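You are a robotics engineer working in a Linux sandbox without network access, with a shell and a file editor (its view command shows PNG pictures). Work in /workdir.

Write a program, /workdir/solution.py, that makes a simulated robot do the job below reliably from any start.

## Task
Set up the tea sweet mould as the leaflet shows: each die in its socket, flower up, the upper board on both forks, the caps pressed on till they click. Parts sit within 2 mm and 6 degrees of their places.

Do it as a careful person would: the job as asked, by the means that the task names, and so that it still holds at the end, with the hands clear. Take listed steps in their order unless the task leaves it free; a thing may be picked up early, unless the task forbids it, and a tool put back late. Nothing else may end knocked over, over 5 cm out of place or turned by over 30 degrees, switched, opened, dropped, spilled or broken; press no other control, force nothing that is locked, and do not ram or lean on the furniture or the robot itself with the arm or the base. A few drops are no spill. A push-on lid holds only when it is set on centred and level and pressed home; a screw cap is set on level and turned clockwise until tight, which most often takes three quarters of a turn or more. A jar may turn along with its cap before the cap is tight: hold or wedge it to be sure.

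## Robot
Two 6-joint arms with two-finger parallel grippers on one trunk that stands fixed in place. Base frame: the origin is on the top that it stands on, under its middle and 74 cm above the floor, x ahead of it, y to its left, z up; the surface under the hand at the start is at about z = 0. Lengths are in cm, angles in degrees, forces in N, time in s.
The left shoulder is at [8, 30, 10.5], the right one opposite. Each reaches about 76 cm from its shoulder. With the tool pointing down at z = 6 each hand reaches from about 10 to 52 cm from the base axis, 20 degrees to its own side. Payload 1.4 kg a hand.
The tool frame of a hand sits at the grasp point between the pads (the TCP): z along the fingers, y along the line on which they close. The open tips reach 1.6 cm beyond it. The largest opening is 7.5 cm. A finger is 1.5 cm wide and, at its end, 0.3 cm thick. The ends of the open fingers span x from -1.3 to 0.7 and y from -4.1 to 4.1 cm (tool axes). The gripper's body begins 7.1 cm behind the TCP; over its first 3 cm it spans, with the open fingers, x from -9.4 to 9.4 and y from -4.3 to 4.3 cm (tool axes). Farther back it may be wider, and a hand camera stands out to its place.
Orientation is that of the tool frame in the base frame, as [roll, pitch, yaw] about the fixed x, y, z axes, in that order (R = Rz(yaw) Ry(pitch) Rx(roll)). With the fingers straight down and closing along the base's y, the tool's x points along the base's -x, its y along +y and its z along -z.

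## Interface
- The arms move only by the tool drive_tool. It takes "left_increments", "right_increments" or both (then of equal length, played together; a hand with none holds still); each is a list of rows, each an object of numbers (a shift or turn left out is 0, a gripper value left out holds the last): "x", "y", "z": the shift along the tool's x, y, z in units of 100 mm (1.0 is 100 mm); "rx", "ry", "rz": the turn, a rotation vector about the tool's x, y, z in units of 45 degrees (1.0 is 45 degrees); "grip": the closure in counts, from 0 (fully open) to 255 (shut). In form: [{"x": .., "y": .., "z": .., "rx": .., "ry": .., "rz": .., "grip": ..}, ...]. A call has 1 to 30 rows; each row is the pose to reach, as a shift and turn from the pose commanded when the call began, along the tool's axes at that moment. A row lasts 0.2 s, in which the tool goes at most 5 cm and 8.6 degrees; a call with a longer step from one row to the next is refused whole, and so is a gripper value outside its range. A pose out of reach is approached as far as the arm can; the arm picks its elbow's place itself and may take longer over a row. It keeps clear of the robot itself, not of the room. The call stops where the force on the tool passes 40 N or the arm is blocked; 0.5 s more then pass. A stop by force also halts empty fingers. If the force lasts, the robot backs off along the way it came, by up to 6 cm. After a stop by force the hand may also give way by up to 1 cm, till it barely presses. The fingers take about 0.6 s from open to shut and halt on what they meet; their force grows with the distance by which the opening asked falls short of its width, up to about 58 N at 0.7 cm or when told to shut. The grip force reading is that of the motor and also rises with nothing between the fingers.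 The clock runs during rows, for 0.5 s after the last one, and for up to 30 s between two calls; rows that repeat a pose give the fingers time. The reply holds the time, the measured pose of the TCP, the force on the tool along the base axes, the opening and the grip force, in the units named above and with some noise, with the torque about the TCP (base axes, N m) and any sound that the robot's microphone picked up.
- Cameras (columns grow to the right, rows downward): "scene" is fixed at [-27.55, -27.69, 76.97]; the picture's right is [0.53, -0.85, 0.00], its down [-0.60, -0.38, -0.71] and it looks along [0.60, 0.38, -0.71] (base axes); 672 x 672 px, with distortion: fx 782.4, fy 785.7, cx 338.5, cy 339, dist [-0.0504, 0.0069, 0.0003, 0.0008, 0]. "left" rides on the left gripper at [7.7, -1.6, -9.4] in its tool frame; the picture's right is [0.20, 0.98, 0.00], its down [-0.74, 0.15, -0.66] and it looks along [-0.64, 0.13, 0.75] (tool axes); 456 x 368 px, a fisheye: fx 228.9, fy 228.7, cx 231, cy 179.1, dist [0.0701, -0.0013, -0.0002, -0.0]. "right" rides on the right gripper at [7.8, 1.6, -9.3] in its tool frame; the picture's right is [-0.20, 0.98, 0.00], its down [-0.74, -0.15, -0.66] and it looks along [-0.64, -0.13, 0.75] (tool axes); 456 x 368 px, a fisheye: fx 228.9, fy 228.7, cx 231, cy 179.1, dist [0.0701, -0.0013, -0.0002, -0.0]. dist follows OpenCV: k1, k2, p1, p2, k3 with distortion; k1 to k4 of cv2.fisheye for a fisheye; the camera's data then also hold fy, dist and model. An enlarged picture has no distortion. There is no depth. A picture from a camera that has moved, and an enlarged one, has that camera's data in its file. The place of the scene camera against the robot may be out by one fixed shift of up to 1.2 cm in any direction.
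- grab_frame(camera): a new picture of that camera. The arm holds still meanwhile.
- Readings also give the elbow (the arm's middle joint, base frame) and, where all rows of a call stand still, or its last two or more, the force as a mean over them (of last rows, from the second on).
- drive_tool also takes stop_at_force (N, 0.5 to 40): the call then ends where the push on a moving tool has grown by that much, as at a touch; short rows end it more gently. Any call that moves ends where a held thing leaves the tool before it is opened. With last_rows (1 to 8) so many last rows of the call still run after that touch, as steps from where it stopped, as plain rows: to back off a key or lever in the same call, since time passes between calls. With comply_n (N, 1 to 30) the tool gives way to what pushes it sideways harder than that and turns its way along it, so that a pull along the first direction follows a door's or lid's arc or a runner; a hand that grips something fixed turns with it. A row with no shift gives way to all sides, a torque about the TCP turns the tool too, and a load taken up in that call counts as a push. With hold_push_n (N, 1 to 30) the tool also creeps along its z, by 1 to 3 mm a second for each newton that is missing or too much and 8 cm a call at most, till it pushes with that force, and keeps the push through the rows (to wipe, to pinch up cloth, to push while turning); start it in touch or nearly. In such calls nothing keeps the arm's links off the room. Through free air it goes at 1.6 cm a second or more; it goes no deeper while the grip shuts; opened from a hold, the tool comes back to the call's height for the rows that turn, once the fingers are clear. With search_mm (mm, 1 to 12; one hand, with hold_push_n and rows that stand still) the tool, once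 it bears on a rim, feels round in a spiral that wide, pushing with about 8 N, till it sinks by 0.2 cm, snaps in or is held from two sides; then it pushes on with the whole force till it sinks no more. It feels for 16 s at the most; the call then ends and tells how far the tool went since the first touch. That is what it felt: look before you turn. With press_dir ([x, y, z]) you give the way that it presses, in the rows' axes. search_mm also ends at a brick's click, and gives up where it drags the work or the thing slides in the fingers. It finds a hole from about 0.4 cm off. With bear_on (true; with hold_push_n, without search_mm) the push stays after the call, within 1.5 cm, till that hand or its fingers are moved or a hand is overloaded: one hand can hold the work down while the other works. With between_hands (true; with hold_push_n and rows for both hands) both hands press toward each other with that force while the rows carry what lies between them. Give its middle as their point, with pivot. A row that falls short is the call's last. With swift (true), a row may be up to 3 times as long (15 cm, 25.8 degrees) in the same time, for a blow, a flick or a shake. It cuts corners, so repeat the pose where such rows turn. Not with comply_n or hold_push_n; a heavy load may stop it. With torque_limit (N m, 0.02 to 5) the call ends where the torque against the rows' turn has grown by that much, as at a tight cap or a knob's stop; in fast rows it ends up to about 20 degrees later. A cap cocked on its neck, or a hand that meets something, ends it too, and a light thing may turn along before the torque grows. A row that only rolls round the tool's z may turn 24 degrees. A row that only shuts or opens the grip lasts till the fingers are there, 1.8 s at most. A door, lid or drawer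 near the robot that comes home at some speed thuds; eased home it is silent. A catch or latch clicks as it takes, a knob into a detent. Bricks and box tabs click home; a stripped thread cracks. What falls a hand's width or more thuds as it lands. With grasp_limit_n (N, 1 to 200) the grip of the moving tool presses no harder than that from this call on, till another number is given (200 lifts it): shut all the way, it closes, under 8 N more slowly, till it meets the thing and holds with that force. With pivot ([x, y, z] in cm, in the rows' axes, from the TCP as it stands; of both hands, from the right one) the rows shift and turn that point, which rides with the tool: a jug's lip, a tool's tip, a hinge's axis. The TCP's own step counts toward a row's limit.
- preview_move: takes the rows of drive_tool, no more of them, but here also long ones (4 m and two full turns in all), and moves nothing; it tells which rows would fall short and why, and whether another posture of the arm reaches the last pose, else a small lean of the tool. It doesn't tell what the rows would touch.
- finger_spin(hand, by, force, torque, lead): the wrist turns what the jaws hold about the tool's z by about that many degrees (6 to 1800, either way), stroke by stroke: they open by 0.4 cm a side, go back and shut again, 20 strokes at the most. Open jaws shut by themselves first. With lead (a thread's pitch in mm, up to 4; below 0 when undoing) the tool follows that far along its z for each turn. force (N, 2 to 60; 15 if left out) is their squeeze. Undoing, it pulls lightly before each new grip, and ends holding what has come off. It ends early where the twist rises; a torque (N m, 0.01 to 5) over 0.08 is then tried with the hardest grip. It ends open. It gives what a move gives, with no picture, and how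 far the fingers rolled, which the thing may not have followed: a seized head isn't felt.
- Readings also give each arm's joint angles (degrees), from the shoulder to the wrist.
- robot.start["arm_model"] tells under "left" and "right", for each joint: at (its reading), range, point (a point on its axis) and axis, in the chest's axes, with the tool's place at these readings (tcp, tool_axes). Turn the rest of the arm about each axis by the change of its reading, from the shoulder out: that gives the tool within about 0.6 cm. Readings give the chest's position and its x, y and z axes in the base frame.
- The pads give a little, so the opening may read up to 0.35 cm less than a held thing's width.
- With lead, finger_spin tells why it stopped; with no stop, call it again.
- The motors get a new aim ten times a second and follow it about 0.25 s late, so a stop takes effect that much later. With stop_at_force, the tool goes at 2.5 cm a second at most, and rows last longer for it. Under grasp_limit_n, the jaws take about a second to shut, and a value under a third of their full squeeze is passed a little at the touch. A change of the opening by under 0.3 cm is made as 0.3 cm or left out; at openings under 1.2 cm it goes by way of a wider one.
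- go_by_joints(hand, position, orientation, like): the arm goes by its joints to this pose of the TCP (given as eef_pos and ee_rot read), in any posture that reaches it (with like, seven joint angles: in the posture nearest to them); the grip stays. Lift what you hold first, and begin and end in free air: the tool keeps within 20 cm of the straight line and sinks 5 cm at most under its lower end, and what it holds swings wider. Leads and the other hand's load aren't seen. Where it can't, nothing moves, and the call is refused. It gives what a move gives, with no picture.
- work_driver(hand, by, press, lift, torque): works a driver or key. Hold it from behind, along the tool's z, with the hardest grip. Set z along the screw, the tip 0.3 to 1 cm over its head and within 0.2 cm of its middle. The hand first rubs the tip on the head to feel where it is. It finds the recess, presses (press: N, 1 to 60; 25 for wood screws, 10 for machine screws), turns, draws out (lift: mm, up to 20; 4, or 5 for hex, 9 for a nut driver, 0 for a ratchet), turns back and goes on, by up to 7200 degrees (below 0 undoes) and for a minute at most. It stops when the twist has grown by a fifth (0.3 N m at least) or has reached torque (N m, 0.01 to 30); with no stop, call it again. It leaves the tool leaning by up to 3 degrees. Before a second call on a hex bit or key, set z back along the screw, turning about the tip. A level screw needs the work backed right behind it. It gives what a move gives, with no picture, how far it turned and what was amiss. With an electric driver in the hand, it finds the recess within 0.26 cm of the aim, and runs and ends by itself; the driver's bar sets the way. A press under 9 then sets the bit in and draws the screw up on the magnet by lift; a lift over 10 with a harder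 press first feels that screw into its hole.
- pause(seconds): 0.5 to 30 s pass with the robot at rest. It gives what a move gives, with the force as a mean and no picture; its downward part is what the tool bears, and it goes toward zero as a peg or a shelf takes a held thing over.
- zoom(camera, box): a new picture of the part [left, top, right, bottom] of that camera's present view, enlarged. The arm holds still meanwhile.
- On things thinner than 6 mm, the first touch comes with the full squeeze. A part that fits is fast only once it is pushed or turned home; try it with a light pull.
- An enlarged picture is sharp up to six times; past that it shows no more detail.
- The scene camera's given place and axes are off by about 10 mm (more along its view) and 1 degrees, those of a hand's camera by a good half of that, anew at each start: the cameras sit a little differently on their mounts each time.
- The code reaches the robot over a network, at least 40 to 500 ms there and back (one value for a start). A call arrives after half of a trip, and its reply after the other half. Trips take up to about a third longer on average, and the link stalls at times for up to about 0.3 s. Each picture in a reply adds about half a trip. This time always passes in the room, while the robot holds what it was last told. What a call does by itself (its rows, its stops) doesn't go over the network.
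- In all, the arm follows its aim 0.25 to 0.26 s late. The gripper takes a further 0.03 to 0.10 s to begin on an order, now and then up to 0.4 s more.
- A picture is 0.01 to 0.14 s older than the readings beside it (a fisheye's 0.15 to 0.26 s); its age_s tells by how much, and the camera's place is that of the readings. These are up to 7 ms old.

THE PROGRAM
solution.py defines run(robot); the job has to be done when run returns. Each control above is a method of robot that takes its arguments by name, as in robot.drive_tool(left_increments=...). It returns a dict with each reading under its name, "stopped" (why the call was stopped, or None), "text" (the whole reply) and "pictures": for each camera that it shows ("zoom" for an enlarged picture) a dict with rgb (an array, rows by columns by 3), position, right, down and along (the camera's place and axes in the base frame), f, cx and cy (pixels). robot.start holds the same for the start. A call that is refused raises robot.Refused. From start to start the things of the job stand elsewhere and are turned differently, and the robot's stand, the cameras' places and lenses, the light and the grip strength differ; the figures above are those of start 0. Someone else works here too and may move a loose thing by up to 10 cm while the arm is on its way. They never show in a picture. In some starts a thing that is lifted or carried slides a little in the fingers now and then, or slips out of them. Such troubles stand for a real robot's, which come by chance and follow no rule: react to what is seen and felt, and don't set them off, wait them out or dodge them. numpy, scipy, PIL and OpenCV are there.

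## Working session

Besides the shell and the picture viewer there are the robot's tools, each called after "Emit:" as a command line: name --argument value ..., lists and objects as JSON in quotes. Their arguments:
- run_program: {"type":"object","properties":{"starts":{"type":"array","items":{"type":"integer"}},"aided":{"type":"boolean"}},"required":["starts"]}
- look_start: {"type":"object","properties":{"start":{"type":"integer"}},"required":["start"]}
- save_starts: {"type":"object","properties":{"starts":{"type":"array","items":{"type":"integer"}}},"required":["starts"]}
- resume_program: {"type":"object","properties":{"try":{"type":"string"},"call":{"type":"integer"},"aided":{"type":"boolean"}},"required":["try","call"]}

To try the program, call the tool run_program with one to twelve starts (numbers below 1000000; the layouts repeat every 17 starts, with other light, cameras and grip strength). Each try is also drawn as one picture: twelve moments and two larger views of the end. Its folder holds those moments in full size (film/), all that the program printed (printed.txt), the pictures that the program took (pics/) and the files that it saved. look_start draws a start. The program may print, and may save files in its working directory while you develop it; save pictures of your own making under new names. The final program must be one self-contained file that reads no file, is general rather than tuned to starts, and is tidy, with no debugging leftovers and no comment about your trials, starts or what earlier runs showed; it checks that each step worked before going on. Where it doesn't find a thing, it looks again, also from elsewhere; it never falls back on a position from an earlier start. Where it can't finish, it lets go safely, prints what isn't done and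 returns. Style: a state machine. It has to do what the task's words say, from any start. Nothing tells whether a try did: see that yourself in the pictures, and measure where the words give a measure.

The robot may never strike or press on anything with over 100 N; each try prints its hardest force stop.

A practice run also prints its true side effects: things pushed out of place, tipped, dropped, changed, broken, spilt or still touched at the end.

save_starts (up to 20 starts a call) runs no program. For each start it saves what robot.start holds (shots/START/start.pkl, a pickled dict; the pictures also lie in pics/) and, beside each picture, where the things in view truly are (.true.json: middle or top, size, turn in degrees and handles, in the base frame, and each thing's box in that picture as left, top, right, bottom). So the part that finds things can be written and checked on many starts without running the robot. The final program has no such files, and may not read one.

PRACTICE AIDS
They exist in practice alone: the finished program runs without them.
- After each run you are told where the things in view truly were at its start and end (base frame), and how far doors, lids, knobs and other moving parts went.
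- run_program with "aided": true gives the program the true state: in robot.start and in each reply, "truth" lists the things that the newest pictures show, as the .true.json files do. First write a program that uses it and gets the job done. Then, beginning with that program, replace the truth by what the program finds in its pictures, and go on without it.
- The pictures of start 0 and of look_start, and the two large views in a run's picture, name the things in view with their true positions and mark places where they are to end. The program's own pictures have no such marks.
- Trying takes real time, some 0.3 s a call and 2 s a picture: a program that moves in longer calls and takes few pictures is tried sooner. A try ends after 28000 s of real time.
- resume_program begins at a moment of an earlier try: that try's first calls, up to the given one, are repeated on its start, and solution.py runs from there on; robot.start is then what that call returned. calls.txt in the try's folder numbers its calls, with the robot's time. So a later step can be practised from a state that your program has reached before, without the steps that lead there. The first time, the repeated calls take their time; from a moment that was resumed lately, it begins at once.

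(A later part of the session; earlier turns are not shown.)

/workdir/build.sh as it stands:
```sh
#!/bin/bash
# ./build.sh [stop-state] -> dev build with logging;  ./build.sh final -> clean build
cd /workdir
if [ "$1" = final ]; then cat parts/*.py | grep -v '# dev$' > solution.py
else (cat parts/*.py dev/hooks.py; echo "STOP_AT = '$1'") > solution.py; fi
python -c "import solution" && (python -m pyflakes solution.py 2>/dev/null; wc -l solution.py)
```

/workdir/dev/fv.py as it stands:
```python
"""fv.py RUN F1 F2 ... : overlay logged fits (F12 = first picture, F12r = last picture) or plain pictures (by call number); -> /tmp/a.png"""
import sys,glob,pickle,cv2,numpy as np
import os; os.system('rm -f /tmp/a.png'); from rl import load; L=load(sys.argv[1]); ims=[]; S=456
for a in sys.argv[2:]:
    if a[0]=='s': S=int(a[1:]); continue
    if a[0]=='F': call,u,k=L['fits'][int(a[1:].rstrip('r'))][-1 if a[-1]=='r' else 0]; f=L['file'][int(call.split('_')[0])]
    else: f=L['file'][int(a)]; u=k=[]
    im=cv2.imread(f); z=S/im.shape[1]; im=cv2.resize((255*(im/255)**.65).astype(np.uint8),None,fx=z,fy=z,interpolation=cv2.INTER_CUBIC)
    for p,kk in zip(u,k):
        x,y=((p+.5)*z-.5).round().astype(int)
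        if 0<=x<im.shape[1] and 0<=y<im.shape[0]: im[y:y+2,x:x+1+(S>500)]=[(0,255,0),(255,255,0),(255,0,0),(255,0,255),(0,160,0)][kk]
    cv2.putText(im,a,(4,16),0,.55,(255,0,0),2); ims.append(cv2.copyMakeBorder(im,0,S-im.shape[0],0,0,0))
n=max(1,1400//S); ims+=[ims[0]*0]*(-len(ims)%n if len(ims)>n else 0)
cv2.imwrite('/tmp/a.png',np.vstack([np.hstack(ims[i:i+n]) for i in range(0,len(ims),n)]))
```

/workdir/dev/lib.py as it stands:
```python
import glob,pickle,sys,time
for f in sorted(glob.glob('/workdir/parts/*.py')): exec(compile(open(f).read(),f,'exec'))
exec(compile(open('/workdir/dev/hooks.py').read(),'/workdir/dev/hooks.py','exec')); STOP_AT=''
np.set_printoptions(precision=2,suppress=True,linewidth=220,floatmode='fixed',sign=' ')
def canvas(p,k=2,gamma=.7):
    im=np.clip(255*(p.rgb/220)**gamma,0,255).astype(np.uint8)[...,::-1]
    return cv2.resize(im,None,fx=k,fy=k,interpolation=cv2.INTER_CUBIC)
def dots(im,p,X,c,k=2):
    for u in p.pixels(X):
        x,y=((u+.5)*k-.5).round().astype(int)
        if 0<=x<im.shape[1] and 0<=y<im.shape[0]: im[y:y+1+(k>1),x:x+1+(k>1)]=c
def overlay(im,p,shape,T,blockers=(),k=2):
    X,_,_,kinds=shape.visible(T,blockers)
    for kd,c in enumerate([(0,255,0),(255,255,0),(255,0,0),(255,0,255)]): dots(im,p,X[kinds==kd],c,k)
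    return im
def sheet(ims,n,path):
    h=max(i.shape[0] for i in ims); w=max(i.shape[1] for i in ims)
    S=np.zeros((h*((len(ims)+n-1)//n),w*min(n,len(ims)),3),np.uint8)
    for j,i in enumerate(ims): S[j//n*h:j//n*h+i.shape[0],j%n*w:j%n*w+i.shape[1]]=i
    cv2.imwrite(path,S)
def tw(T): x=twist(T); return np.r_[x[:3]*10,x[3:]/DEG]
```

```bash
cd /workdir && ./build.sh && cat dev/fake.py && (time timeout 550 python dev/fake.py 1 8 4 6 2>&1 | tail -30)
```

```text
1972 solution.py
"""fake.py N [N..] : run the state machine with perfect sight and a kinematic robot. N>=100: layout N%100 mirrored/jittered; option topple=KIND:REST"""
from lib import *
import json,collections
from lib import _Rec
def layout(i):
    out={}
    for f in glob.glob('/workdir/shots/%d/pics/*.true.json'%(i%100))+glob.glob('/workdir/dev/layouts/%d.json'%(i%100)):
        for t in json.load(open(f))['things']:
            kind=next(k for k in SHAPES if k in t['name']); out[kind,round(t['centre'][0]),round(t['centre'][1])]=(kind,flat_pose(*t['centre'][:2],t['yaw']*DEG))
    return list(out.values())
class Fake:
    class Refused(Exception): pass
    def __init__(s,i):
        s.start=pickle.load(open('../shots/%d/start.pkl'%(i%100),'rb')); s.T={h:read_pose(s.start,h) for h in HANDS}; s.g={h:7.5 for h in HANDS}; s.t=0
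    def reply(s):
        r={'stopped':None,'text':'','time':s.t}
        for h in HANDS: r.update({h+'_eef_pos':s.T[h][:3,3],h+'_ee_rot':Rotation.from_matrix(s.T[h][:3,:3]).as_euler('xyz',True),h+'_finger_gap':s.g[h]})
        return r
    def pause(s,seconds): return s.reply()
    def go_by_joints(s,**k): return s.reply()
    def drive_tool(s,**k):
        (h,rows),=k.items(); h=h.split('_')[0]; T0=s.T[h]; assert 0<len(rows)<=30,len(rows); s.t+=1+.2*len(rows)
        for row in rows:
            T=T0@from_twist(np.array([row[a] for a in ('x','y','z','rx','ry','rz')])*np.repeat((10,45*DEG),3)); d=twist(inv(s.T[h])@T)
            assert norm(d[:3])<5 and norm(d[3:])<8.6*DEG,d; s.T[h]=T
            if 'grip' in row: s.g[h]=DEV['job'].move.width if row['grip']==255 else 7.5*(1-row['grip']/255)
        r=s.reply()
        if 'STATE press' in DEV['lines'][-1]: r['heard']='snap'
        return r
class V:
    def __init__(s,c): s.camera=c; s.frame=c+' camera'
def scan(w,view,near=None):
    w.belief.covariance*=.01
    for t in w.things:
        if not t.known:
            if t.name not in w.belief.value:
                j=[k for k,_ in LAY].index(t.kind); w.belief.set(t.name,LAY.pop(j)[1],spread(.1,1))
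            t.known=True
World.grab=lambda w,c:V(c); World.enlarge=lambda *a:[]; World.see_fingers=World.track=lambda *a,**k:True; World.scan=scan
LAG*=0
_lg=Job.let_go
def lg(j,support):
    _lg(j,support); n=j.move.thing.name; T=j.belief.value[n]
    if support: j.belief.value[n]=j.move.target.place.copy()
    else: T[2,3]=j.move.target[2,3]
Job.let_go=lg
import builtins,lib; lib.print=lambda *a:None; lib.MOST_SETBACKS=2
for a in [a for a in sys.argv[1:] if a.isdigit() and __name__=='__main__']:
    i=int(a); LAY=layout(i); DEV.update(n=0,lines=[],log=[]); rng=np.random.default_rng(i)
    if i>=100: LAY=[(k,T if k in('leaflet','lower') else T@turn('z',math.pi*rng.integers(2) if k=='upper' else rng.uniform(0,7))) for k,T in LAY]
    if 'topple' in sys.argv: LAY=[(k,T@SHAPES[k].rests[rng.integers(len(SHAPES[k].rests))]) for k,T in LAY]
    if len(LAY)!=12: print(i,'incomplete',len(LAY)); continue
    t=time.time(); DEV['job']=j=Job(_Rec(Fake(i))); j.run()
    pl=[l.split(' PLAN ')[1].split() for l in DEV['lines'] if 'PLAN' in l]
    print(i,'cpu %.0f sim %.0f'%(time.time()-t,DEV['t']),' '.join('%s:%s%.0f/%.0f%s'%(p[0][:3],p[2][0].upper(),float(p[3]),float(p[-1]),'>T' if p[4]=='table' else '') for p in pl),dict(collections.Counter(l.split('SETBACK')[1] for l in DEV['lines'] if 'SETBACK' in l)),flush=True)
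Traceback (most recent call last):
  File "/workdir/dev/fake.py", line 53, in <module>
    t=time.time(); DEV['job']=j=Job(_Rec(Fake(i))); j.run()
                                         ~~~~^^^
  File "/workdir/dev/fake.py", line 14, in __init__
    s.start=pickle.load(open('../shots/%d/start.pkl'%(i%100),'rb')); s.T={h:read_pose(s.start,h) for h in HANDS}; s.g={h:7.5 for h in HANDS}; s.t=0
                        ~~~~^^^^^^^^^^^^^^^^^^^^^^^^^^^^^^^^^^^^^^
FileNotFoundError: [Errno 2] No such file or directory: '../shots/1/start.pkl'
real	0m0.431s
user	0m0.602s
sys	0m0.030s
```

```bash
cd /workdir/dev && cat lib.py && ( (timeout 560 python fake.py 1 8 4 6 2 3 5 > /tmp/f1.txt 2>&1 &) ; timeout 560 python fake.py 7 9 10 11 13 14 15 16 > /tmp/f2.txt 2>&1; sleep 5; cat /tmp/f1.txt /tmp/f2.txt)
```

```text
import glob,pickle,sys,time
for f in sorted(glob.glob('/workdir/parts/*.py')): exec(compile(open(f).read(),f,'exec'))
exec(compile(open('/workdir/dev/hooks.py').read(),'/workdir/dev/hooks.py','exec')); STOP_AT=''
np.set_printoptions(precision=2,suppress=True,linewidth=220,floatmode='fixed',sign=' ')
def canvas(p,k=2,gamma=.7):
    im=np.clip(255*(p.rgb/220)**gamma,0,255).astype(np.uint8)[...,::-1]
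    return cv2.resize(im,None,fx=k,fy=k,interpolation=cv2.INTER_CUBIC)
def dots(im,p,X,c,k=2):
    for u in p.pixels(X):
        x,y=((u+.5)*k-.5).round().astype(int)
        if 0<=x<im.shape[1] and 0<=y<im.shape[0]: im[y:y+1+(k>1),x:x+1+(k>1)]=c
def overlay(im,p,shape,T,blockers=(),k=2):
    X,_,_,kinds=shape.visible(T,blockers)
    for kd,c in enumerate([(0,255,0),(255,255,0),(255,0,0),(255,0,255)]): dots(im,p,X[kinds==kd],c,k)
    return im
def sheet(ims,n,path):
    h=max(i.shape[0] for i in ims); w=max(i.shape[1] for i in ims)
    S=np.zeros((h*((len(ims)+n-1)//n),w*min(n,len(ims)),3),np.uint8)
    for j,i in enumerate(ims): S[j//n*h:j//n*h+i.shape[0],j%n*w:j%n*w+i.shape[1]]=i
    cv2.imwrite(path,S)
def tw(T): x=twist(T); return np.r_[x[:3]*10,x[3:]/DEG]
1 cpu 6 sim 446 hex:R0/5 ova:R0/5 rou:R0/10 squ:R1/15 dia:R3/20 for:R2/15 for:R9/40 upp:R1/10 cap:R1/10 cap:R2/15 {}
8 cpu 8 sim 526 squ:R0/5 rou:L0/10 dia:R2/25 hex:L4/35 ova:R4/35 for:R1/15 for:R9/10 upp:L2/20 cap:R1/10 cap:R2/15 {}
4 cpu 5 sim 526 dia:R0/5 squ:L0/10 hex:R0/10 rou:L0/10 ova:L3/25 for:R1/10 for:R8/0>T for:L2/10 upp:R1/15 cap:R1/10 cap:L2/15 {}
6 cpu 5 sim 486 squ:L0/10 ova:L2/20 hex:L2/20 dia:L3/20 rou:L8/50 for:R1/10 for:R9/0>T for:L2/25 upp:L3/10 cap:R2/15 cap:L2/15 {}
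2 cpu 5 sim 521 hex:R0/5 rou:L1/15 squ:L2/25 dia:R3/20 ova:L4/30 for:R1/0 for:R10/0>T for:L1/15 upp:R4/10 cap:R1/5 cap:R2/15 {}
3 cpu 4 sim 491 rou:L0/10 squ:L1/15 dia:R2/25 hex:L3/30 ova:L5/35 for:R1/10 for:R8/35 upp:R2/20 cap:R1/10 cap:L2/20 {}
5 cpu 4 sim 508 squ:L0/10 ova:L1/10 hex:L1/15 rou:L2/20 dia:L3/20 for:R1/15 for:L8/30 upp:L1/15 cap:L2/10 cap:R2/15 {}
7 cpu 8 sim 533 hex:R0/10 squ:R1/15 rou:R1/20 dia:R4/20 ova:L12/45>T ova:R0/10 for:R5/15 for:R14/30>T for:R3/30 upp:R2/15 cap:R1/10 cap:R3/25 {}
9 cpu 6 sim 488 dia:L0/5 hex:L0/10 squ:R1/15 ova:R1/15 rou:R2/15 for:R5/35 for:R7/15 upp:L3/25 cap:R2/20 cap:R4/30 {}
10 cpu 5 sim 564 dia:L1/10 ova:L1/15 squ:L1/20 hex:L2/15 rou:L2/20 for:R2/20 for:R11/0>T for:L5/10 upp:L3/20 cap:L2/15 cap:R3/25 {}
11 cpu 5 sim 537 dia:R0/5 squ:L0/10 ova:L1/10 hex:L1/15 rou:L5/5 for:L1/15 for:R7/10>T for:R1/10 upp:R3/15 cap:R1/10 cap:L3/25 {}
13 cpu 6 sim 558 rou:L0/5 ova:L0/10 hex:L1/15 squ:L1/20 dia:L3/20 for:R1/15 for:R8/0>T for:L2/5 upp:L2/20 cap:R2/15 cap:R8/0>T cap:L1/10 {}
14 cpu 5 sim 410 hex:R0/5 rou:R0/5 squ:R0/5 ova:R1/10 dia:R3/20 for:R2/10 for:R5/15 upp:R1/10 cap:R1/5 cap:R8/45 {}
15 cpu 4 sim 479 squ:R1/15 hex:R2/20 rou:R3/10 ova:R3/25 dia:R4/20 for:R8/35 for:R7/10>T for:L1/15 upp:R4/25 cap:R2/15 cap:R4/30 {}
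16 cpu 4 sim 515 rou:L0/10 ova:R1/15 squ:L1/20 hex:L2/20 dia:L8/30 for:R2/5 for:R9/35 upp:L1/15 cap:R1/10 cap:R4/30 {}
```

Emit:
run_program --starts '[0,1,5,8,4,6,9,12,13,14,15,16]'

```text
start 0: the program ran to its end; ended at 808 s after 516 calls; force stops 0; side effects: none; picture: runs/015_start0/film.png
truly, at the start (base frame, cm): lower die board middle [36.4, 7.1, 4.3], turned -102.0 degrees; square sweet die middle [51.2, 18.8, 2.0], turned 46.0 degrees; oval sweet die middle [31.9, 42.2, 2.0], turned -160.0 degrees; hexagonal sweet die middle [48.1, 42.9, 2.0], turned -21.0 degrees; diamond sweet die middle [46.9, 10.8, 2.0], turned 26.0 degrees; upper cup board middle [19.7, 16.1, 1.2], turned 61.0 degrees; spacer fork middle [16.2, -25.1, 0.8], turned -48.0 degrees; spacer fork middle [13.9, -11.3, 0.8], turned 168.0 degrees; red post cap middle [29.0, -18.8, 1.1], turned 150.0 degrees; red post cap middle [25.1, -7.0, 1.1], turned -135.0 degrees; sweet mould leaflet middle [64.8, 2.7, 13.3], turned -106.0 degrees
truly, at the end (base frame, cm): lower die board middle [36.5, 7.1, 4.3], turned -101.0 degrees; round sweet die middle [38.4, 16.6, 4.6], turned -102.0 degrees; square sweet die middle [37.4, 11.9, 4.6], turned 79.0 degrees; oval sweet die middle [36.5, 7.1, 4.6], turned 78.0 degrees; hexagonal sweet die middle [35.5, 2.4, 4.6], turned -102.0 degrees; diamond sweet die middle [34.5, -2.3, 4.6], turned 78.0 degrees; upper cup board middle [36.4, 7.2, 6.4], turned -101.0 degrees; spacer fork middle [39.7, 22.7, 4.4], turned 79.0 degrees; spacer fork middle [33.3, -8.5, 4.4], turned -102.0 degrees; red post cap middle [33.6, -6.9, 8.7], turned 134.0 degrees; red post cap middle [39.3, 21.2, 8.7], turned -43.0 degrees

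start 1: the program ran to its end; ended at 846 s after 497 calls; force stops 0; side effects: none; picture: runs/015_start1/film.png
truly, at the start (base frame, cm): lower die board middle [40.0, -19.6, 4.3], turned 126.0 degrees; round sweet die middle [9.7, 4.8, 2.0], turned -161.0 degrees; square sweet die middle [35.5, 4.9, 2.0], turned -86.0 degrees; oval sweet die middle [13.6, -4.1, 2.0], turned 2.0 degrees; hexagonal sweet die middle [26.5, 3.5, 2.0], turned -131.0 degrees; diamond sweet die middle [22.4, -4.8, 2.0], turned 106.0 degrees; upper cup board middle [29.6, -25.9, 1.2], turned -53.0 degrees; spacer fork middle [20.7, -30.5, 0.8], turned 180.0 degrees; spacer fork middle [60.3, -54.5, 0.8], turned -80.0 degrees; red post cap middle [26.1, -52.7, 1.1], turned -106.0 degrees; red post cap middle [21.1, -50.2, 1.1], turned 30.0 degrees; sweet mould leaflet middle [61.4, -20.5, 13.3], turned -53.0 degrees
truly, at the end (base frame, cm): lower die board middle [40.0, -19.6, 4.3], turned 126.0 degrees; round sweet die middle [45.6, -27.4, 4.6], turned 81.0 degrees; square sweet die middle [42.8, -23.5, 4.6], turned -54.0 degrees; oval sweet die middle [40.0, -19.6, 4.6], turned -54.0 degrees; hexagonal sweet die middle [37.2, -15.7, 4.6], turned -174.0 degrees; diamond sweet die middle [34.4, -11.8, 4.6], turned 125.0 degrees; upper cup board middle [40.0, -19.6, 6.4], turned 126.0 degrees; spacer fork middle [30.7, -6.8, 4.4], turned 125.0 degrees; spacer fork middle [49.2, -32.5, 4.4], turned -54.0 degrees; red post cap middle [31.6, -8.0, 8.7], turned -28.0 degrees; red post cap middle [48.3, -31.2, 8.7], turned 70.0 degrees

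start 5: the program ran to its end; ended at 616 s after 400 calls; force stops 0; side effects: none; picture: runs/015_start5/film.png
truly, at the start (base frame, cm): lower die board middle [39.3, 5.1, 4.3], turned -84.0 degrees; round sweet die middle [56.3, 40.2, 2.0], turned -41.0 degrees; square sweet die middle [29.4, 48.6, 2.0], turned -42.0 degrees; oval sweet die middle [40.1, 39.6, 2.0], turned -57.0 degrees; hexagonal sweet die middle [32.1, 41.0, 2.0], turned -97.0 degrees; diamond sweet die middle [30.0, 32.4, 2.0], turned -13.0 degrees; upper cup board middle [26.6, 10.5, 1.2], turned -101.0 degrees; spacer fork middle [14.5, -20.4, 0.8], turned -34.0 degrees; spacer fork middle [23.1, -23.7, 0.8], turned 46.0 degrees; red post cap middle [24.5, -11.5, 1.1], turned -139.0 degrees; red post cap middle [33.0, -18.3, 1.1], turned 3.0 degrees; sweet mould leaflet middle [63.5, 5.9, 13.3], turned -101.0 degrees
truly, at the end (base frame, cm): lower die board middle [39.3, 5.1, 4.3], turned -84.0 degrees; round sweet die middle [38.3, 14.7, 4.6], turned -106.0 degrees; square sweet die middle [38.8, 9.9, 4.6], turned -84.0 degrees; oval sweet die middle [39.4, 5.1, 4.6], turned -84.0 degrees; hexagonal sweet die middle [39.9, 0.3, 4.6], turned -144.0 degrees; diamond sweet die middle [40.4, -4.4, 4.6], turned -84.0 degrees; upper cup board middle [39.3, 5.1, 6.4], turned -84.0 degrees; spacer fork middle [41.1, -10.6, 4.4], turned -84.0 degrees; spacer fork middle [37.6, 21.0, 4.4], turned 97.0 degrees; red post cap middle [37.8, 19.3, 8.7], turned -103.0 degrees; red post cap middle [33.0, -18.3, 1.1], turned 3.0 degrees
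Giving up: the cap 2 can't be reached.
Not done: the cap by the diamond die is not in its place.

start 8: the program ran to its end; ended at 745 s after 430 calls; force stops 0; side effects: none; picture: runs/015_start8/film.png
truly, at the start (base frame, cm): lower die board middle [36.4, -9.4, 4.3], turned -51.0 degrees; round sweet die middle [13.2, -10.7, 2.0], turned 178.0 degrees; square sweet die middle [13.1, 4.9, 2.0], turned 73.0 degrees; oval sweet die middle [19.4, 27.1, 2.0], turned 171.0 degrees; hexagonal sweet die middle [27.3, 27.1, 2.0], turned -150.0 degrees; diamond sweet die middle [5.9, -7.4, 2.0], turned -141.0 degrees; upper cup board middle [26.2, -16.3, 1.2], turned -58.0 degrees; spacer fork middle [17.5, -27.7, 0.8], turned 130.0 degrees; spacer fork middle [45.1, -53.8, 0.8], turned 134.0 degrees; red post cap middle [33.4, -41.5, 1.1], turned -135.0 degrees; red post cap middle [54.7, -35.5, 1.1], turned -155.0 degrees; sweet mould leaflet middle [49.1, 9.2, 13.3], turned -54.0 degrees
truly, at the end (base frame, cm): lower die board middle [36.4, -9.4, 4.3], turned -51.0 degrees; round sweet die middle [30.4, -1.9, 4.6], turned -141.0 degrees; square sweet die middle [33.4, -5.6, 4.6], turned 38.0 degrees; hexagonal sweet die middle [39.4, -13.1, 4.6], turned -111.0 degrees; diamond sweet die middle [42.3, -16.9, 4.6], turned 129.0 degrees; upper cup board middle [36.4, -9.4, 6.4], turned -51.0 degrees; spacer fork middle [26.5, 3.0, 4.4], turned 129.0 degrees; spacer fork middle [46.3, -21.8, 4.4], turned -51.0 degrees; red post cap middle [27.4, 1.8, 8.7], turned -54.0 degrees; red post cap middle [45.3, -20.5, 8.7], turned -134.0 degrees

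start 4: the program ran to its end; ended at 778 s after 432 calls; force stops 0; side effects: none; picture: runs/015_start4/film.png
truly, at the start (base frame, cm): lower die board middle [36.4, 0.8, 4.3], turned -100.0 degrees; round sweet die middle [7.0, 16.4, 2.0], turned 130.0 degrees; square sweet die middle [33.3, 38.3, 2.0], turned 87.0 degrees; oval sweet die middle [51.7, 16.1, 2.0], turned -147.0 degrees; hexagonal sweet die middle [12.4, 4.7, 2.0], turned -74.0 degrees; diamond sweet die middle [16.1, -7.7, 2.0], turned 112.0 degrees; upper cup board middle [23.4, -0.9, 1.2], turned -85.0 degrees; spacer fork middle [26.5, -39.5, 0.8], turned 9.0 degrees; spacer fork middle [41.6, -24.2, 0.8], turned -88.0 degrees; red post cap middle [47.2, -34.8, 1.1], turned -19.0 degrees; red post cap middle [12.7, -17.2, 1.1], turned 98.0 degrees; sweet mould leaflet middle [61.9, -9.2, 13.3], turned -84.0 degrees
truly, at the end (base frame, cm): lower die board middle [36.4, 0.8, 4.3], turned -100.0 degrees; round sweet die middle [7.0, 16.4, 2.0], turned 130.0 degrees; square sweet die middle [37.3, 5.6, 4.6], turned 80.0 degrees; oval sweet die middle [51.7, 16.1, 2.0], turned -147.0 degrees; hexagonal sweet die middle [35.6, -3.9, 4.6], turned -160.0 degrees; diamond sweet die middle [18.1, -42.2, 2.0], turned -86.0 degrees; upper cup board middle [23.4, -0.9, 1.2], turned -85.0 degrees; spacer fork middle [26.5, -39.5, 0.8], turned 9.0 degrees; spacer fork middle [41.6, -24.2, 0.8], turned -88.0 degrees; red post cap middle [47.2, -34.8, 1.1], turned -19.0 degrees; red post cap middle [12.7, -17.2, 1.1], turned 98.0 degrees
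Giving up: a pose was out of reach.
Not done: the round die is not in its place.
Not done: the oval die is not in its place.
Not done: the diamond die is not in its place.
Not done: the upper board is not in its place.
Not done: the fork by the diamond die is not in its place.
Not done: the cap by the diamond die is not in its place.
Not done: the fork by the round die is not in its place.
Not done: the cap by the round die is not in its place.

start 6: the program ran to its end; ended at 684 s after 535 calls; force stops 0; side effects: none; picture: runs/015_start6/film.png
truly, at the start (base frame, cm): lower die board middle [40.9, 14.8, 4.3], turned -120.0 degrees; round sweet die middle [69.4, 31.5, 2.0], turned 46.0 degrees; square sweet die middle [43.8, 45.9, 2.0], turned -162.0 degrees; oval sweet die middle [52.4, 49.6, 2.0], turned 146.0 degrees; hexagonal sweet die middle [56.9, 30.0, 2.0], turned 163.0 degrees; diamond sweet die middle [45.4, 2.0, 2.0], turned 85.0 degrees; upper cup board middle [25.3, 30.3, 1.2], turned -98.0 degrees; spacer fork middle [42.8, -7.4, 0.8], turned 130.0 degrees; spacer fork middle [15.9, 4.0, 0.8], turned -54.0 degrees; red post cap middle [14.5, -18.3, 1.1], turned 31.0 degrees; red post cap middle [36.1, -17.6, 1.1], turned -40.0 degrees; sweet mould leaflet middle [65.5, 0.0, 13.3], turned -119.0 degrees
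truly, at the end (base frame, cm): lower die board middle [40.8, 14.9, 4.3], turned -120.0 degrees; round sweet die middle [45.7, 23.2, 4.6], turned -8.0 degrees; square sweet die middle [43.3, 19.0, 4.6], turned 150.0 degrees; oval sweet die middle [40.9, 14.8, 4.6], turned 60.0 degrees; hexagonal sweet die middle [38.4, 10.7, 4.6], turned 180.0 degrees; diamond sweet die middle [36.0, 6.6, 4.6], turned 60.0 degrees; upper cup board middle [40.9, 14.9, 6.4], turned -120.0 degrees; spacer fork middle [48.8, 28.6, 4.4], turned 60.0 degrees; spacer fork middle [32.9, 1.1, 4.4], turned -120.0 degrees; red post cap middle [33.7, 2.5, 8.7], turned 63.0 degrees; red post cap middle [48.0, 27.2, 8.7], turned -10.0 degrees

start 9: the program ran to its end; ended at 748 s after 540 calls; force stops 0; side effects: none; picture: runs/015_start9/film.png
truly, at the start (base frame, cm): lower die board middle [38.4, -0.6, 4.3], turned 129.0 degrees; round sweet die middle [20.0, 4.0, 2.0], turned -174.0 degrees; square sweet die middle [21.0, 14.0, 2.0], turned -14.0 degrees; oval sweet die middle [10.5, -1.3, 2.0], turned 53.0 degrees; hexagonal sweet die middle [6.0, -9.9, 2.0], turned 35.0 degrees; diamond sweet die middle [26.0, 21.3, 2.0], turned 50.0 degrees; upper cup board middle [30.7, -18.7, 1.2], turned 152.0 degrees; spacer fork middle [33.2, -47.7, 0.8], turned 121.0 degrees; spacer fork middle [54.8, -19.2, 0.8], turned 1.0 degrees; red post cap middle [62.3, -36.9, 1.1], turned -157.0 degrees; red post cap middle [47.6, -39.6, 1.1], turned -152.0 degrees; sweet mould leaflet middle [54.5, 15.4, 13.3], turned -44.0 degrees
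truly, at the end (base frame, cm): lower die board middle [38.4, -0.6, 4.3], turned 129.0 degrees; round sweet die middle [44.4, -8.0, 4.6], turned 151.0 degrees; square sweet die middle [41.4, -4.3, 4.6], turned -51.0 degrees; oval sweet die middle [38.4, -0.5, 4.6], turned -51.0 degrees; hexagonal sweet die middle [35.4, 3.2, 4.6], turned 128.0 degrees; diamond sweet die middle [32.4, 6.9, 4.6], turned -51.0 degrees; upper cup board middle [38.4, -0.5, 6.4], turned 129.0 degrees; spacer fork middle [48.3, -12.9, 4.4], turned -51.0 degrees; spacer fork middle [28.4, 11.8, 4.4], turned 128.0 degrees; red post cap middle [29.4, 10.6, 8.7], turned -117.0 degrees; red post cap middle [47.4, -11.7, 8.7], turned -115.0 degrees

start 12: the program ran to its end; ended at 670 s after 524 calls; force stops 0; side effects: none; picture: runs/015_start12/film.png
truly, at the start (base frame, cm): lower die board middle [40.1, 22.5, 4.3], turned -82.0 degrees; round sweet die middle [13.8, 41.2, 2.0], turned 172.0 degrees; square sweet die middle [9.4, 16.6, 2.0], turned 75.0 degrees; oval sweet die middle [36.3, 44.7, 2.0], turned -24.0 degrees; hexagonal sweet die middle [25.7, 42.3, 2.0], turned 67.0 degrees; diamond sweet die middle [16.2, 22.9, 2.0], turned -75.0 degrees; upper cup board middle [27.5, 20.7, 1.2], turned -93.0 degrees; spacer fork middle [40.0, -22.4, 0.8], turned 102.0 degrees; spacer fork middle [16.4, 0.6, 0.8], turned 70.0 degrees; red post cap middle [27.2, -10.8, 1.1], turned 171.0 degrees; red post cap middle [14.6, -18.4, 1.1], turned 38.0 degrees
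truly, at the end (base frame, cm): lower die board middle [40.1, 22.5, 4.3], turned -81.0 degrees; round sweet die middle [38.7, 32.0, 4.6], turned 54.0 degrees; square sweet die middle [39.4, 27.3, 4.6], turned 98.0 degrees; oval sweet die middle [40.1, 22.5, 4.6], turned -82.0 degrees; hexagonal sweet die middle [40.8, 17.8, 4.6], turned 39.0 degrees; diamond sweet die middle [41.5, 13.0, 4.6], turned -82.0 degrees; upper cup board middle [40.1, 22.5, 6.4], turned -82.0 degrees; spacer fork middle [42.5, 6.8, 4.4], turned -81.0 degrees; spacer fork middle [37.8, 38.2, 4.4], turned 99.0 degrees; red post cap middle [38.0, 36.7, 8.7], turned -114.0 degrees; red post cap middle [42.2, 8.4, 8.7], turned 76.0 degrees

start 13: the program ran to its end; ended at 675 s after 462 calls; force stops 0; side effects: none; picture: runs/015_start13/film.png
truly, at the start (base frame, cm): lower die board middle [40.6, 8.8, 4.3], turned -94.0 degrees; round sweet die middle [32.2, 24.8, 2.0], turned 66.0 degrees; square sweet die middle [53.6, 33.5, 2.0], turned 162.0 degrees; oval sweet die middle [31.3, 36.0, 2.0], turned -68.0 degrees; hexagonal sweet die middle [26.7, 21.7, 2.0], turned -97.0 degrees; diamond sweet die middle [39.7, 39.8, 2.0], turned -149.0 degrees; upper cup board middle [19.2, 3.2, 1.2], turned -59.0 degrees; spacer fork middle [37.8, -30.2, 0.8], turned 179.0 degrees; spacer fork middle [24.2, -27.8, 0.8], turned 134.0 degrees; red post cap middle [27.8, -36.1, 1.1], turned -59.0 degrees; red post cap middle [33.1, -20.1, 1.1], turned 52.0 degrees; sweet mould leaflet middle [62.1, 7.5, 13.3], turned -98.0 degrees
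truly, at the end (base frame, cm): lower die board middle [40.6, 8.8, 4.3], turned -94.0 degrees; round sweet die middle [41.3, 18.4, 4.6], turned 40.0 degrees; square sweet die middle [41.0, 13.6, 4.6], turned 175.0 degrees; oval sweet die middle [40.6, 8.8, 4.6], turned -94.0 degrees; hexagonal sweet die middle [40.2, 4.0, 4.6], turned -95.0 degrees; diamond sweet die middle [39.9, -0.8, 4.6], turned 85.0 degrees; upper cup board middle [40.6, 8.8, 6.4], turned -94.0 degrees; spacer fork middle [39.4, -7.0, 4.4], turned -95.0 degrees; spacer fork middle [41.9, 24.6, 4.4], turned 86.0 degrees; red post cap middle [39.5, -5.4, 8.7], turned -8.0 degrees; red post cap middle [41.7, 23.1, 8.7], turned 119.0 degrees

start 14: the program ran to its end; ended at 481 s after 422 calls; force stops 0; side effects: none; picture: runs/015_start14/film.png
truly, at the start (base frame, cm): lower die board middle [37.0, -22.0, 4.3], turned -52.0 degrees; round sweet die middle [14.3, -14.9, 2.0], turned -103.0 degrees; square sweet die middle [39.6, -9.7, 2.0], turned -7.0 degrees; oval sweet die middle [23.3, 9.5, 2.0], turned -30.0 degrees; hexagonal sweet die middle [11.8, -4.3, 2.0], turned -12.0 degrees; diamond sweet die middle [21.3, -22.1, 2.0], turned 25.0 degrees; upper cup board middle [22.4, -41.8, 1.2], turned 21.0 degrees; spacer fork middle [54.6, -30.4, 0.8], turned -84.0 degrees; spacer fork middle [49.9, -20.9, 0.8], turned -146.0 degrees; red post cap middle [47.0, -41.1, 1.1], turned -141.0 degrees; red post cap middle [69.3, -36.8, 1.1], turned -143.0 degrees; sweet mould leaflet middle [62.2, -9.9, 13.3], turned -55.0 degrees
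truly, at the end (base frame, cm): lower die board middle [37.0, -22.0, 4.3], turned -51.0 degrees; round sweet die middle [31.0, -14.5, 4.6], turned -164.0 degrees; square sweet die middle [34.0, -18.3, 4.6], turned 38.0 degrees; oval sweet die middle [37.0, -22.0, 4.6], turned -52.0 degrees; hexagonal sweet die middle [40.0, -25.8, 4.6], turned -111.0 degrees; diamond sweet die middle [43.0, -29.6, 4.6], turned -51.0 degrees; upper cup board middle [37.0, -22.0, 6.4], turned -51.0 degrees; spacer fork middle [46.9, -34.4, 4.4], turned -51.0 degrees; spacer fork middle [27.1, -9.6, 4.4], turned 129.0 degrees; red post cap middle [28.1, -10.8, 8.7], turned -40.0 degrees; red post cap middle [45.9, -33.2, 8.7], turned -157.0 degrees

start 15: the program ran to its end; ended at 805 s after 606 calls; force stops 0; side effects: none; picture: runs/015_start15/film.png
truly, at the start (base frame, cm): lower die board middle [48.7, -12.3, 4.3], turned -47.0 degrees; round sweet die middle [17.6, -27.6, 2.0], turned 85.0 degrees; square sweet die middle [35.2, 6.8, 2.0], turned 89.0 degrees; oval sweet die middle [37.0, 13.2, 2.0], turned -146.0 degrees; hexagonal sweet die middle [16.2, -11.3, 2.0], turned -100.0 degrees; diamond sweet die middle [47.0, -24.4, 2.0], turned 117.0 degrees; upper cup board middle [35.0, -23.2, 1.2], turned -46.0 degrees; spacer fork middle [49.8, -42.6, 0.8], turned -159.0 degrees; spacer fork middle [40.0, -55.3, 0.8], turned -112.0 degrees; red post cap middle [53.6, -48.6, 1.1], turned 16.0 degrees; red post cap middle [34.5, -36.5, 1.1], turned 19.0 degrees; sweet mould leaflet middle [64.9, -3.2, 13.3], turned -53.0 degrees
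truly, at the end (base frame, cm): lower die board middle [48.7, -12.2, 4.3], turned -45.0 degrees; round sweet die middle [41.9, -5.4, 4.6], turned -113.0 degrees; square sweet die middle [45.3, -8.8, 4.6], turned 45.0 degrees; oval sweet die middle [48.7, -12.2, 4.6], turned 135.0 degrees; hexagonal sweet die middle [52.1, -15.6, 4.6], turned -165.0 degrees; diamond sweet die middle [55.5, -19.0, 4.6], turned 135.0 degrees; upper cup board middle [48.6, -12.3, 6.4], turned -45.0 degrees; spacer fork middle [59.9, -23.4, 4.4], turned -45.0 degrees; spacer fork middle [37.5, -1.0, 4.4], turned 136.0 degrees; red post cap middle [58.8, -22.3, 8.7], turned 46.0 degrees; red post cap middle [38.6, -2.1, 8.7], turned 74.0 degrees

start 16: the program ran to its end; ended at 660 s after 489 calls; force stops 0; side effects: none; picture: runs/015_start16/film.png
truly, at the start (base frame, cm): lower die board middle [38.0, -1.3, 4.3], turned -78.0 degrees; round sweet die middle [45.9, 29.7, 2.0], turned 0.0 degrees; square sweet die middle [44.7, 3.8, 2.0], turned -111.0 degrees; oval sweet die middle [9.3, 11.5, 2.0], turned 145.0 degrees; hexagonal sweet die middle [24.7, 34.1, 2.0], turned -153.0 degrees; diamond sweet die middle [32.3, 26.2, 2.0], turned 116.0 degrees; upper cup board middle [24.7, -1.2, 1.2], turned -63.0 degrees; spacer fork middle [47.3, -21.2, 0.8], turned -174.0 degrees; spacer fork middle [23.5, -22.5, 0.8], turned 24.0 degrees; red post cap middle [51.0, -30.8, 1.1], turned 18.0 degrees; red post cap middle [30.6, -22.1, 1.1], turned 44.0 degrees; sweet mould leaflet middle [61.0, -4.9, 13.3], turned -75.0 degrees
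truly, at the end (base frame, cm): lower die board middle [37.9, -1.2, 4.3], turned -78.0 degrees; round sweet die middle [35.9, 8.2, 4.6], turned -33.0 degrees; square sweet die middle [36.9, 3.5, 4.6], turned -168.0 degrees; oval sweet die middle [37.9, -1.2, 4.6], turned 102.0 degrees; hexagonal sweet die middle [38.9, -5.9, 4.6], turned -138.0 degrees; diamond sweet die middle [39.9, -10.6, 4.6], turned 102.0 degrees; upper cup board middle [37.9, -1.3, 6.4], turned -78.0 degrees; spacer fork middle [34.5, 14.3, 4.4], turned 102.0 degrees; spacer fork middle [41.2, -16.8, 4.4], turned -78.0 degrees; red post cap middle [34.9, 12.8, 8.7], turned 73.0 degrees; red post cap middle [40.9, -15.2, 8.7], turned 54.0 degrees
```

```bash
cd /workdir && cp -r parts old/parts_v3 && ./s 015
```

```text
015_start0 516 808s END cpu 61.50 wall 885.51 | tbl 1 wig 0 ins 10 mov 0 gone 0 press ['14', '14'] OK
015_start1 497 845s END cpu 43.16 wall 865.06 | tbl 0 wig 1 ins 10 mov 3 gone 0 press ['14', '14'] OK
      61 stopped in row 23 (left hand): the arm was blocked (forearm on someth | 62 stopped in row 4 (left hand): the arm was blocked (forearm on somethi | 63 stopped in row 7 (left hand): the arm was blocked; the commanded pose | 64 stopped in row 4 (left hand): the arm was blocked; the commanded pose | 65 stopped in row 4 (left hand): the arm was blocked; the commanded pose | 66 stopped in row 3 (left hand): the arm was blocked; the commanded pose ...7
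015_start4 432 778s END cpu 47.92 wall 662.02 | tbl 1 wig 1 ins 3 mov 1 gone 0 press [] FAILED
      81 the diamond die sits badly in the fingers | 196 a pose was out of reach | 219 a pose was out of reach | 240 a pose was out of reach | 260 a pose was out of reach | 280 a pose was out of reach ...14
015_start5 400 616s END cpu 100.09 wall 739.56 | tbl 0 wig 1 ins 9 mov 3 gone 0 press ['14'] FAILED
      227 the fork 2 is not where it was | 399 the cap 2 can't be reached | 399 the cap 2 can't be reached | 399 the cap 2 can't be reached | 399 the cap 2 can't be reached | 399 the cap 2 can't be reached ...14
015_start6 535 684s END cpu 43.00 wall 802.36 | tbl 1 wig 1 ins 11 mov 6 gone 0 press ['14', '14'] OK
      77 the oval die is not where it was | 332 the fork by the round die is not in its place | 359 the fingers missed the fork 1 
015_start8 430 745s END cpu 51.20 wall 801.29 | tbl 0 wig 1 ins 10 mov 3 gone 0 press ['14', '14'] OK
015_start9 540 748s END cpu 44.14 wall 843.86 | tbl 0 wig 0 ins 11 mov 8 gone 0 press ['14', '14'] OK
      263 the fork by the diamond die is not in its place 
015_start12 524 670s END cpu 45.30 wall 767.63 | tbl 1 wig 0 ins 10 mov 5 gone 0 press ['14', '14'] OK
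      177 a pose was out of reach | 255 the fork 2 is not where it was | 460 a pose was out of reach 
015_start13 462 674s END cpu 35.03 wall 726.59 | tbl 1 wig 1 ins 10 mov 1 gone 0 press ['14', '14'] OK
015_start14 422 480s END cpu 36.59 wall 636.55 | tbl 0 wig 1 ins 10 mov 0 gone 0 press ['14', '14'] OK
015_start15 606 805s END cpu 84.81 wall 979.49 | tbl 0 wig 4 ins 10 mov 37 gone 1 press ['14', '14'] OK
      251 the round die is not where it was | 254 a pose is out of reach | 268 the round die is not where it was | 271 a pose is out of reach | 293 the round die is not where it was | 296 a pose is out of reach ...9
015_start16 489 660s END cpu 51.93 wall 758.67 | tbl 0 wig 1 ins 10 mov 1 gone 0 press ['14', '14'] OK
      98 there is no room to grip the oval die 
```

```bash
cd /workdir && ./n 1 | awk '$1>=40 && $1<=75' | cut -c1-260
```

```text
41 80s track lower board right 2.07 F41 q0.92 p0.00 e121 s9 [2.9 -3.4 -0.2 -1.1 -0.2 0.3]
41 80s track leaflet right 2.72 F42 q0.94 p0.00 e53 s8 [1.6 6.7 -2.3 -0.7 0.3 -0.3]
41 80s track upper board right 0.79 F43 q0.98 p0.00 e82 s10 [-0.3 -0.0 -0.4 0.0 -0.0 0.0]
41 80s track square die right 1.39 F44 q0.92 p0.70 e27 s6 [-0.2 -0.1 0.3 0.0 0.6 2.4]
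41 80s track hexagonal die right 1.46 F45 q0.84 p0.50 e31 s6 [0.1 -0.1 0.7 -0.2 -0.8 1.4]
41 80s track diamond die right 1.28 F46 q0.79 p0.85 e23 s7 [-0.1 -0.3 0.2 0.2 0.9 0.4]
41 80s track fork 2 right 1.15 F47 q0.81 p0.00 e30 s10 [-0.3 0.2 -0.0 1.3 -0.4 -0.0]
41 80s travel right 2 [-60.0 -22.0 98.0 80.0 0.0 0.0]
44 90s track lower board scene 1.75 F48 q0.93 p0.00 e148 s5 [0.1 -0.3 0.6 -0.4 0.1 -0.1]
44 90s track leaflet scene 2.59 F49 q0.96 p0.00 e144 s7 [3.3 4.4 2.7 0.1 0.1 0.3]
44 90s track upper board scene 1.95 F50 q0.98 p0.00 e140 s6 [-0.2 0.2 0.8 -0.3 -0.1 -0.1]
44 90s track round die scene 3.27 F51 q0.79 p0.17 e48 s6 [0.2 -0.2 -0.3 -3.7 -0.9 -1.5]
44 90s track square die scene 1.04 F52 q0.79 p0.91 e27 s5 [0.1 0.2 -0.0 -0.4 0.2 -0.1]
44 90s track oval die scene 1.67 F53 q0.83 p0.37 e38 s6 [0.0 -0.2 0.2 1.4 -0.4 0.3]
45 90s track hexagonal die scene 1.01 F54 q0.94 p0.86 e31 s32 [-0.1 -0.1 0.3 -0.3 -0.0 -0.0]
46 90s track diamond die scene 0.91 F55 q0.91 p0.94 e28 s33 [-0.3 0.0 0.1 0.1 0.4 -0.5]
47 90s track fork 1 scene 1.52 F56 q0.87 p0.00 e28 s31 [0.5 1.0 -2.0 0.7 -0.6 -0.0]
47 90s track fork 2 scene 4.22 F57 q0.88 p0.00 e28 s6 [-0.3 -1.7 -0.7 -1.9 -0.1 0.8]
49 99s track lower board right 2.18 F58 q0.75 p0.00 e131 s11 [-0.5 -0.5 -0.7 0.1 -0.5 0.3]
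49 99s track leaflet right 3.51 F59 q0.96 p0.00 e92 s9 [1.4 -3.1 -5.6 -0.9 0.2 0.5]
49 99s track square die right 1.03 F60 q0.86 p0.93 e25 s9 [-0.4 -0.1 -0.0 -1.0 0.1 -0.1]
50 99s   first fork 1 right F61 q0.57 p0.00 e22 s20 [-0.1 1.2 -0.9 -0.2 -0.4 -0.3]
50 99s track fork 1 right 2.39 F62 q0.62 p0.00 e22 s20 [2.2 2.6 -2.0 0.0 -0.5 -0.2]
50 99s travel right 2 [-60.0 -22.0 98.0 80.0 0.0 0.0]
53 110s track round die left 2.16 F63 q0.70 p0.31 e34 s10 [0.1 0.1 3.1 -1.9 -0.4 -0.0]
54 110s identify round left rival 0.00 [17.3 47.2 0.0] 11.25 0.00 F64 q0.00 p0.00 e0 s0 [0.0 0.0 0.0 0.0 0.0 0.0]
55 110s identify square left rival 0.04 [0.2 51.7 0.0] 15.00 0.00 F65 q0.04 p0.00 e2 s28 [0.1 0.0 0.0 -0.0 0.0 0.3]
56 110s identify square left rival 0.22 [13.6 44.3 0.0] 45.00 0.00 F66 q0.24 p0.00 e8 s35 [7.9 5.0 0.2 -0.1 0.3 -12.3]
56 110s travel left 2 [60.0 -22.0 98.0 80.0 0.0 0.0]
59 123s track lower board right 1.61 F67 q0.88 p0.00 e91 s6 [-2.5 -1.1 0.3 0.2 0.1 -0.2]
59 123s track upper board right 1.18 F68 q0.96 p0.00 e119 s8 [0.6 0.1 -0.1 -0.2 -0.1 -0.2]
59 123s track round die right 1.43 F69 q0.85 p0.27 e43 s9 [-0.2 0.3 1.1 0.5 0.3 0.6]
59 123s track square die right 1.31 F70 q0.87 p0.41 e23 s5 [0.3 -0.3 0.6 -0.3 -0.7 -0.4]
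59 123s track oval die right 1.55 F71 q0.86 p0.57 e38 s10 [-0.5 -0.7 0.2 -1.0 0.3 -0.7]
59 123s track hexagonal die right 1.47 F72 q0.85 p0.54 e31 s6 [0.5 -0.2 0.3 -0.2 -1.2 -1.9]
59 123s track diamond die right 1.33 F73 q0.89 p0.91 e28 s8 [-0.6 0.1 0.3 0.1 0.9 -0.1]
59 123s track fork 1 right 0.79 F74 q0.71 p0.00 e11 s3 [0.1 -0.1 0.4 0.9 0.1 -0.5]
59 123s track fork 2 right 1.00 F75 q0.77 p0.00 e20 s8 [-0.3 0.1 0.4 0.3 0.2 0.4]
59 123s travel right 2 [-60.0 -22.0 98.0 80.0 0.0 0.0]
61 134s REPLY {'stopped': 'stopped in row 23 (left hand): the arm was blocked (forearm on something outside); the commanded pose is now the measured one', 'the left forearm leant on something, up to 44 N': '', 'hardest press of base, trunk or arm so far': '43 
61 134s SETBACK stopped in row 23 (left hand): the arm was blocked (forearm on something outside); the commanded pose is now the measured one
61 134s STATE recover
61 134s STATE survey
62 136s REPLY {'stopped': 'stopped in row 4 (left hand): the arm was blocked (forearm on something outside); the commanded pose is now the measured one', 'the left forearm leant on something, up to 11 N': '', 'hardest press of base, trunk or arm so far': '43 N
62 136s SETBACK stopped in row 4 (left hand): the arm was blocked (forearm on something outside); the commanded pose is now the measured one
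62 136s STATE recover
62 136s STATE survey
63 138s REPLY {'stopped': 'stopped in row 7 (left hand): the arm was blocked; the commanded pose is now the measured one', 'the left forearm leant on something, up to 26 N': '', 'hardest press of base, trunk or arm so far': '43 N', 'stops so far': 3, 'stopped 
63 138s SETBACK stopped in row 7 (left hand): the arm was blocked; the commanded pose is now the measured one
63 138s STATE recover
63 138s STATE survey
64 140s REPLY {'stopped': 'stopped in row 4 (left hand): the arm was blocked; the commanded pose is now the measured one', 'the left forearm leant on something, up to 12 N': '', 'hardest press of base, trunk or arm so far': '43 N', 'stops so far': 4, 'stopped 
64 140s SETBACK stopped in row 4 (left hand): the arm was blocked; the commanded pose is now the measured one
64 140s STATE recover
64 140s STATE survey
65 142s REPLY {'stopped': 'stopped in row 4 (left hand): the arm was blocked; the commanded pose is now the measured one', 'the left forearm leant on something, up to 24 N': '', 'hardest press of base, trunk or arm so far': '43 N', 'stops so far': 5, 'stopped 
65 142s SETBACK stopped in row 4 (left hand): the arm was blocked; the commanded pose is now the measured one
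65 142s STATE recover
65 142s STATE survey
66 143s REPLY {'stopped': 'stopped in row 3 (left hand): the arm was blocked; the commanded pose is now the measured one', 'the left forearm leant on something, up to 17 N': '', 'hardest press of base, trunk or arm so far': '43 N', 'stops so far': 6, 'stopped 
66 143s SETBACK stopped in row 3 (left hand): the arm was blocked; the commanded pose is now the measured one
66 143s STATE recover
66 143s STATE survey
67 145s REPLY {'stopped': 'stopped in row 3 (left hand): the arm was blocked; the commanded pose is now the measured one', 'the left forearm leant on something, up to 18 N': '', 'hardest press of base, trunk or arm so far': '43 N', 'stops so far': 7, 'stopped 
67 145s SETBACK stopped in row 3 (left hand): the arm was blocked; the commanded pose is now the measured one
67 145s STATE recover
67 145s STATE survey
68 150s REPLY {'hardest press of base, trunk or arm so far': '43 N', 'stops so far': 7}
69 150s track lower board left 2.82 F76 q0.86 p0.00 e146 s10 [-3.4 -0.9 2.0 0.3 0.2 -0.2]
69 150s track leaflet left 3.95 F77 q0.98 p0.00 e133 s9 [-1.3 -3.5 -3.3 -1.5 0.6 0.6]
69 150s track upper board left 1.20 F78 q0.71 p0.00 e65 s9 [-0.0 0.3 0.2 0.4 0.1 0.0]
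69 150s track square die left 0.79 F79 q0.70 p0.00 e5 s9 [-0.0 -0.5 -0.3 -0.2 -0.5 0.2]
70 150s track hexagonal die left 1.93 F80 q0.92 p0.91 e31 s52 [-0.1 0.8 0.7 -0.0 0.2 0.2]
70 150s track diamond die left 3.55 F81 q0.78 p0.94 e28 s11 [0.8 1.6 -0.2 2.4 -1.5 -1.4]
71 150s track fork 1 left 3.17 F82 q0.74 p0.00 e27 s17 [0.1 1.1 -1.7 0.2 -0.4 0.0]
72 158s REPLY {'hardest press of base, trunk or arm so far': '43 N', 'stops so far': 7}
73 162s REPLY {'hardest press of base, trunk or arm so far': '43 N', 'stops so far': 7}
74 162s track lower board left 1.56 F83 q0.82 p0.00 e137 s11 [1.6 1.0 -1.2 0.3 -0.3 0.0]
74 162s track leaflet left 3.03 F84 q0.93 p0.00 e67 s10 [1.1 -1.9 -3.9 -0.9 0.5 0.6]
74 162s track upper board left 0.85 F85 q0.98 p0.00 e97 s8 [0.0 -0.3 0.1 0.0 -0.0 0.1]
75 162s track diamond die left 1.21 F86 q0.86 p0.81 e12 s55 [0.0 0.2 0.2 -0.5 0.2 -0.2]
```

```bash
cd /workdir && cat dev/rl.py dev/mv.py dev/ed.py; ls runs/015_start1 runs/015_start1/film; ls runs/015_start1/pics | head -50 | tr '\n' ' '
```

```text
import glob,pickle,cv2
def load(tag):
    d=sorted(glob.glob('/workdir/runs/*'+tag))[-1]; L=pickle.load(open(d+'/log.pkl','rb'))
    files=sorted(glob.glob(d+'/pics/*.png'),key=lambda f:int(f.split('/')[-1].split('_')[0]))[3:]
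    calls=[n for n,(_,_,r) in enumerate(L['log']) if n and isinstance(r,dict) and r['pictures']]
    L['file']=dict(zip(calls,files)); L['dir']=d
    return L
def data(L,n):
    (c,d),=L['log'][n][2]['pictures'].items(); return {**d,'rgb':cv2.imread(L['file'][n])[...,::-1].copy()}
"""mv.py [sSIZE] run:F12 run:F13r run:CALL ... overlays from several runs"""
import sys,subprocess,cv2,numpy as np,os
S=[a for a in sys.argv[1:] if ':' not in a] or ['s456']; ims=[]
for a in sys.argv[1:]:
    if ':' in a:
        r,f=a.split(':'); subprocess.run(['python','fv.py',r if 'start' in r else 'start'+r,S[0],f],check=True); ims.append(cv2.imread('/tmp/a.png')); os.remove('/tmp/a.png')
n=max(1,1400//int(S[0][1:])); ims+=[ims[0]*0]*(-len(ims)%n if len(ims)>n else 0)
cv2.imwrite('/tmp/a.png',np.vstack([np.hstack(ims[i:i+n]) for i in range(0,len(ims),n)]))
def sub(p,a,b):
    import glob
    p=glob.glob('/workdir/parts/'+p+'*')[0]; s=open(p).read(); assert s.count(a)>=1,('missing',a); open(p,'w').write(s.replace(a,b))
def between(p,a,b,new):
    import glob
    p=glob.glob('/workdir/parts/'+p+'*')[0]; s=open(p).read(); i=s.index(a); j=s.index(b,i+1) if b else len(s); open(p,'w').write(s[:i]+new+s[j:])
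runs/015_start1:
calls.txt
film
film.png
log.pkl
notes.txt
pics
printed.txt
solution.py

runs/015_start1/film:
00_0s.png
01_29s.png
02_68s.png
03_91s.png
04_136s.png
05_198s.png
06_278s.png
07_386s.png
08_538s.png
09_634s.png
10_746s.png
11_846s.png
000_left.json 000_left.png 000_right.json 000_right.png 000_scene.json 000_scene.png 006_left.json 006_left.png 007_zoom.json 007_zoom.png 014_right.json 014_right.png 015_zoom.json 015_zoom.png 018_scene.json 018_scene.png 019_zoom.json 019_zoom.png 020_zoom.json 020_zoom.png 021_zoom.json 021_zoom.png 023_zoom.json 023_zoom.png 024_zoom.json 024_zoom.png 025_zoom.json 025_zoom.png 026_zoom.json 026_zoom.png 028_zoom.json 028_zoom.png 029_zoom.json 029_zoom.png 033_left.json 033_left.png 035_zoom.json 035_zoom.png 036_zoom.json 036_zoom.png 037_zoom.json 037_zoom.png 039_left.json 039_left.png 041_zoom.json 041_zoom.png 042_zoom.json 042_zoom.png 043_zoom.json 043_zoom.png 
```

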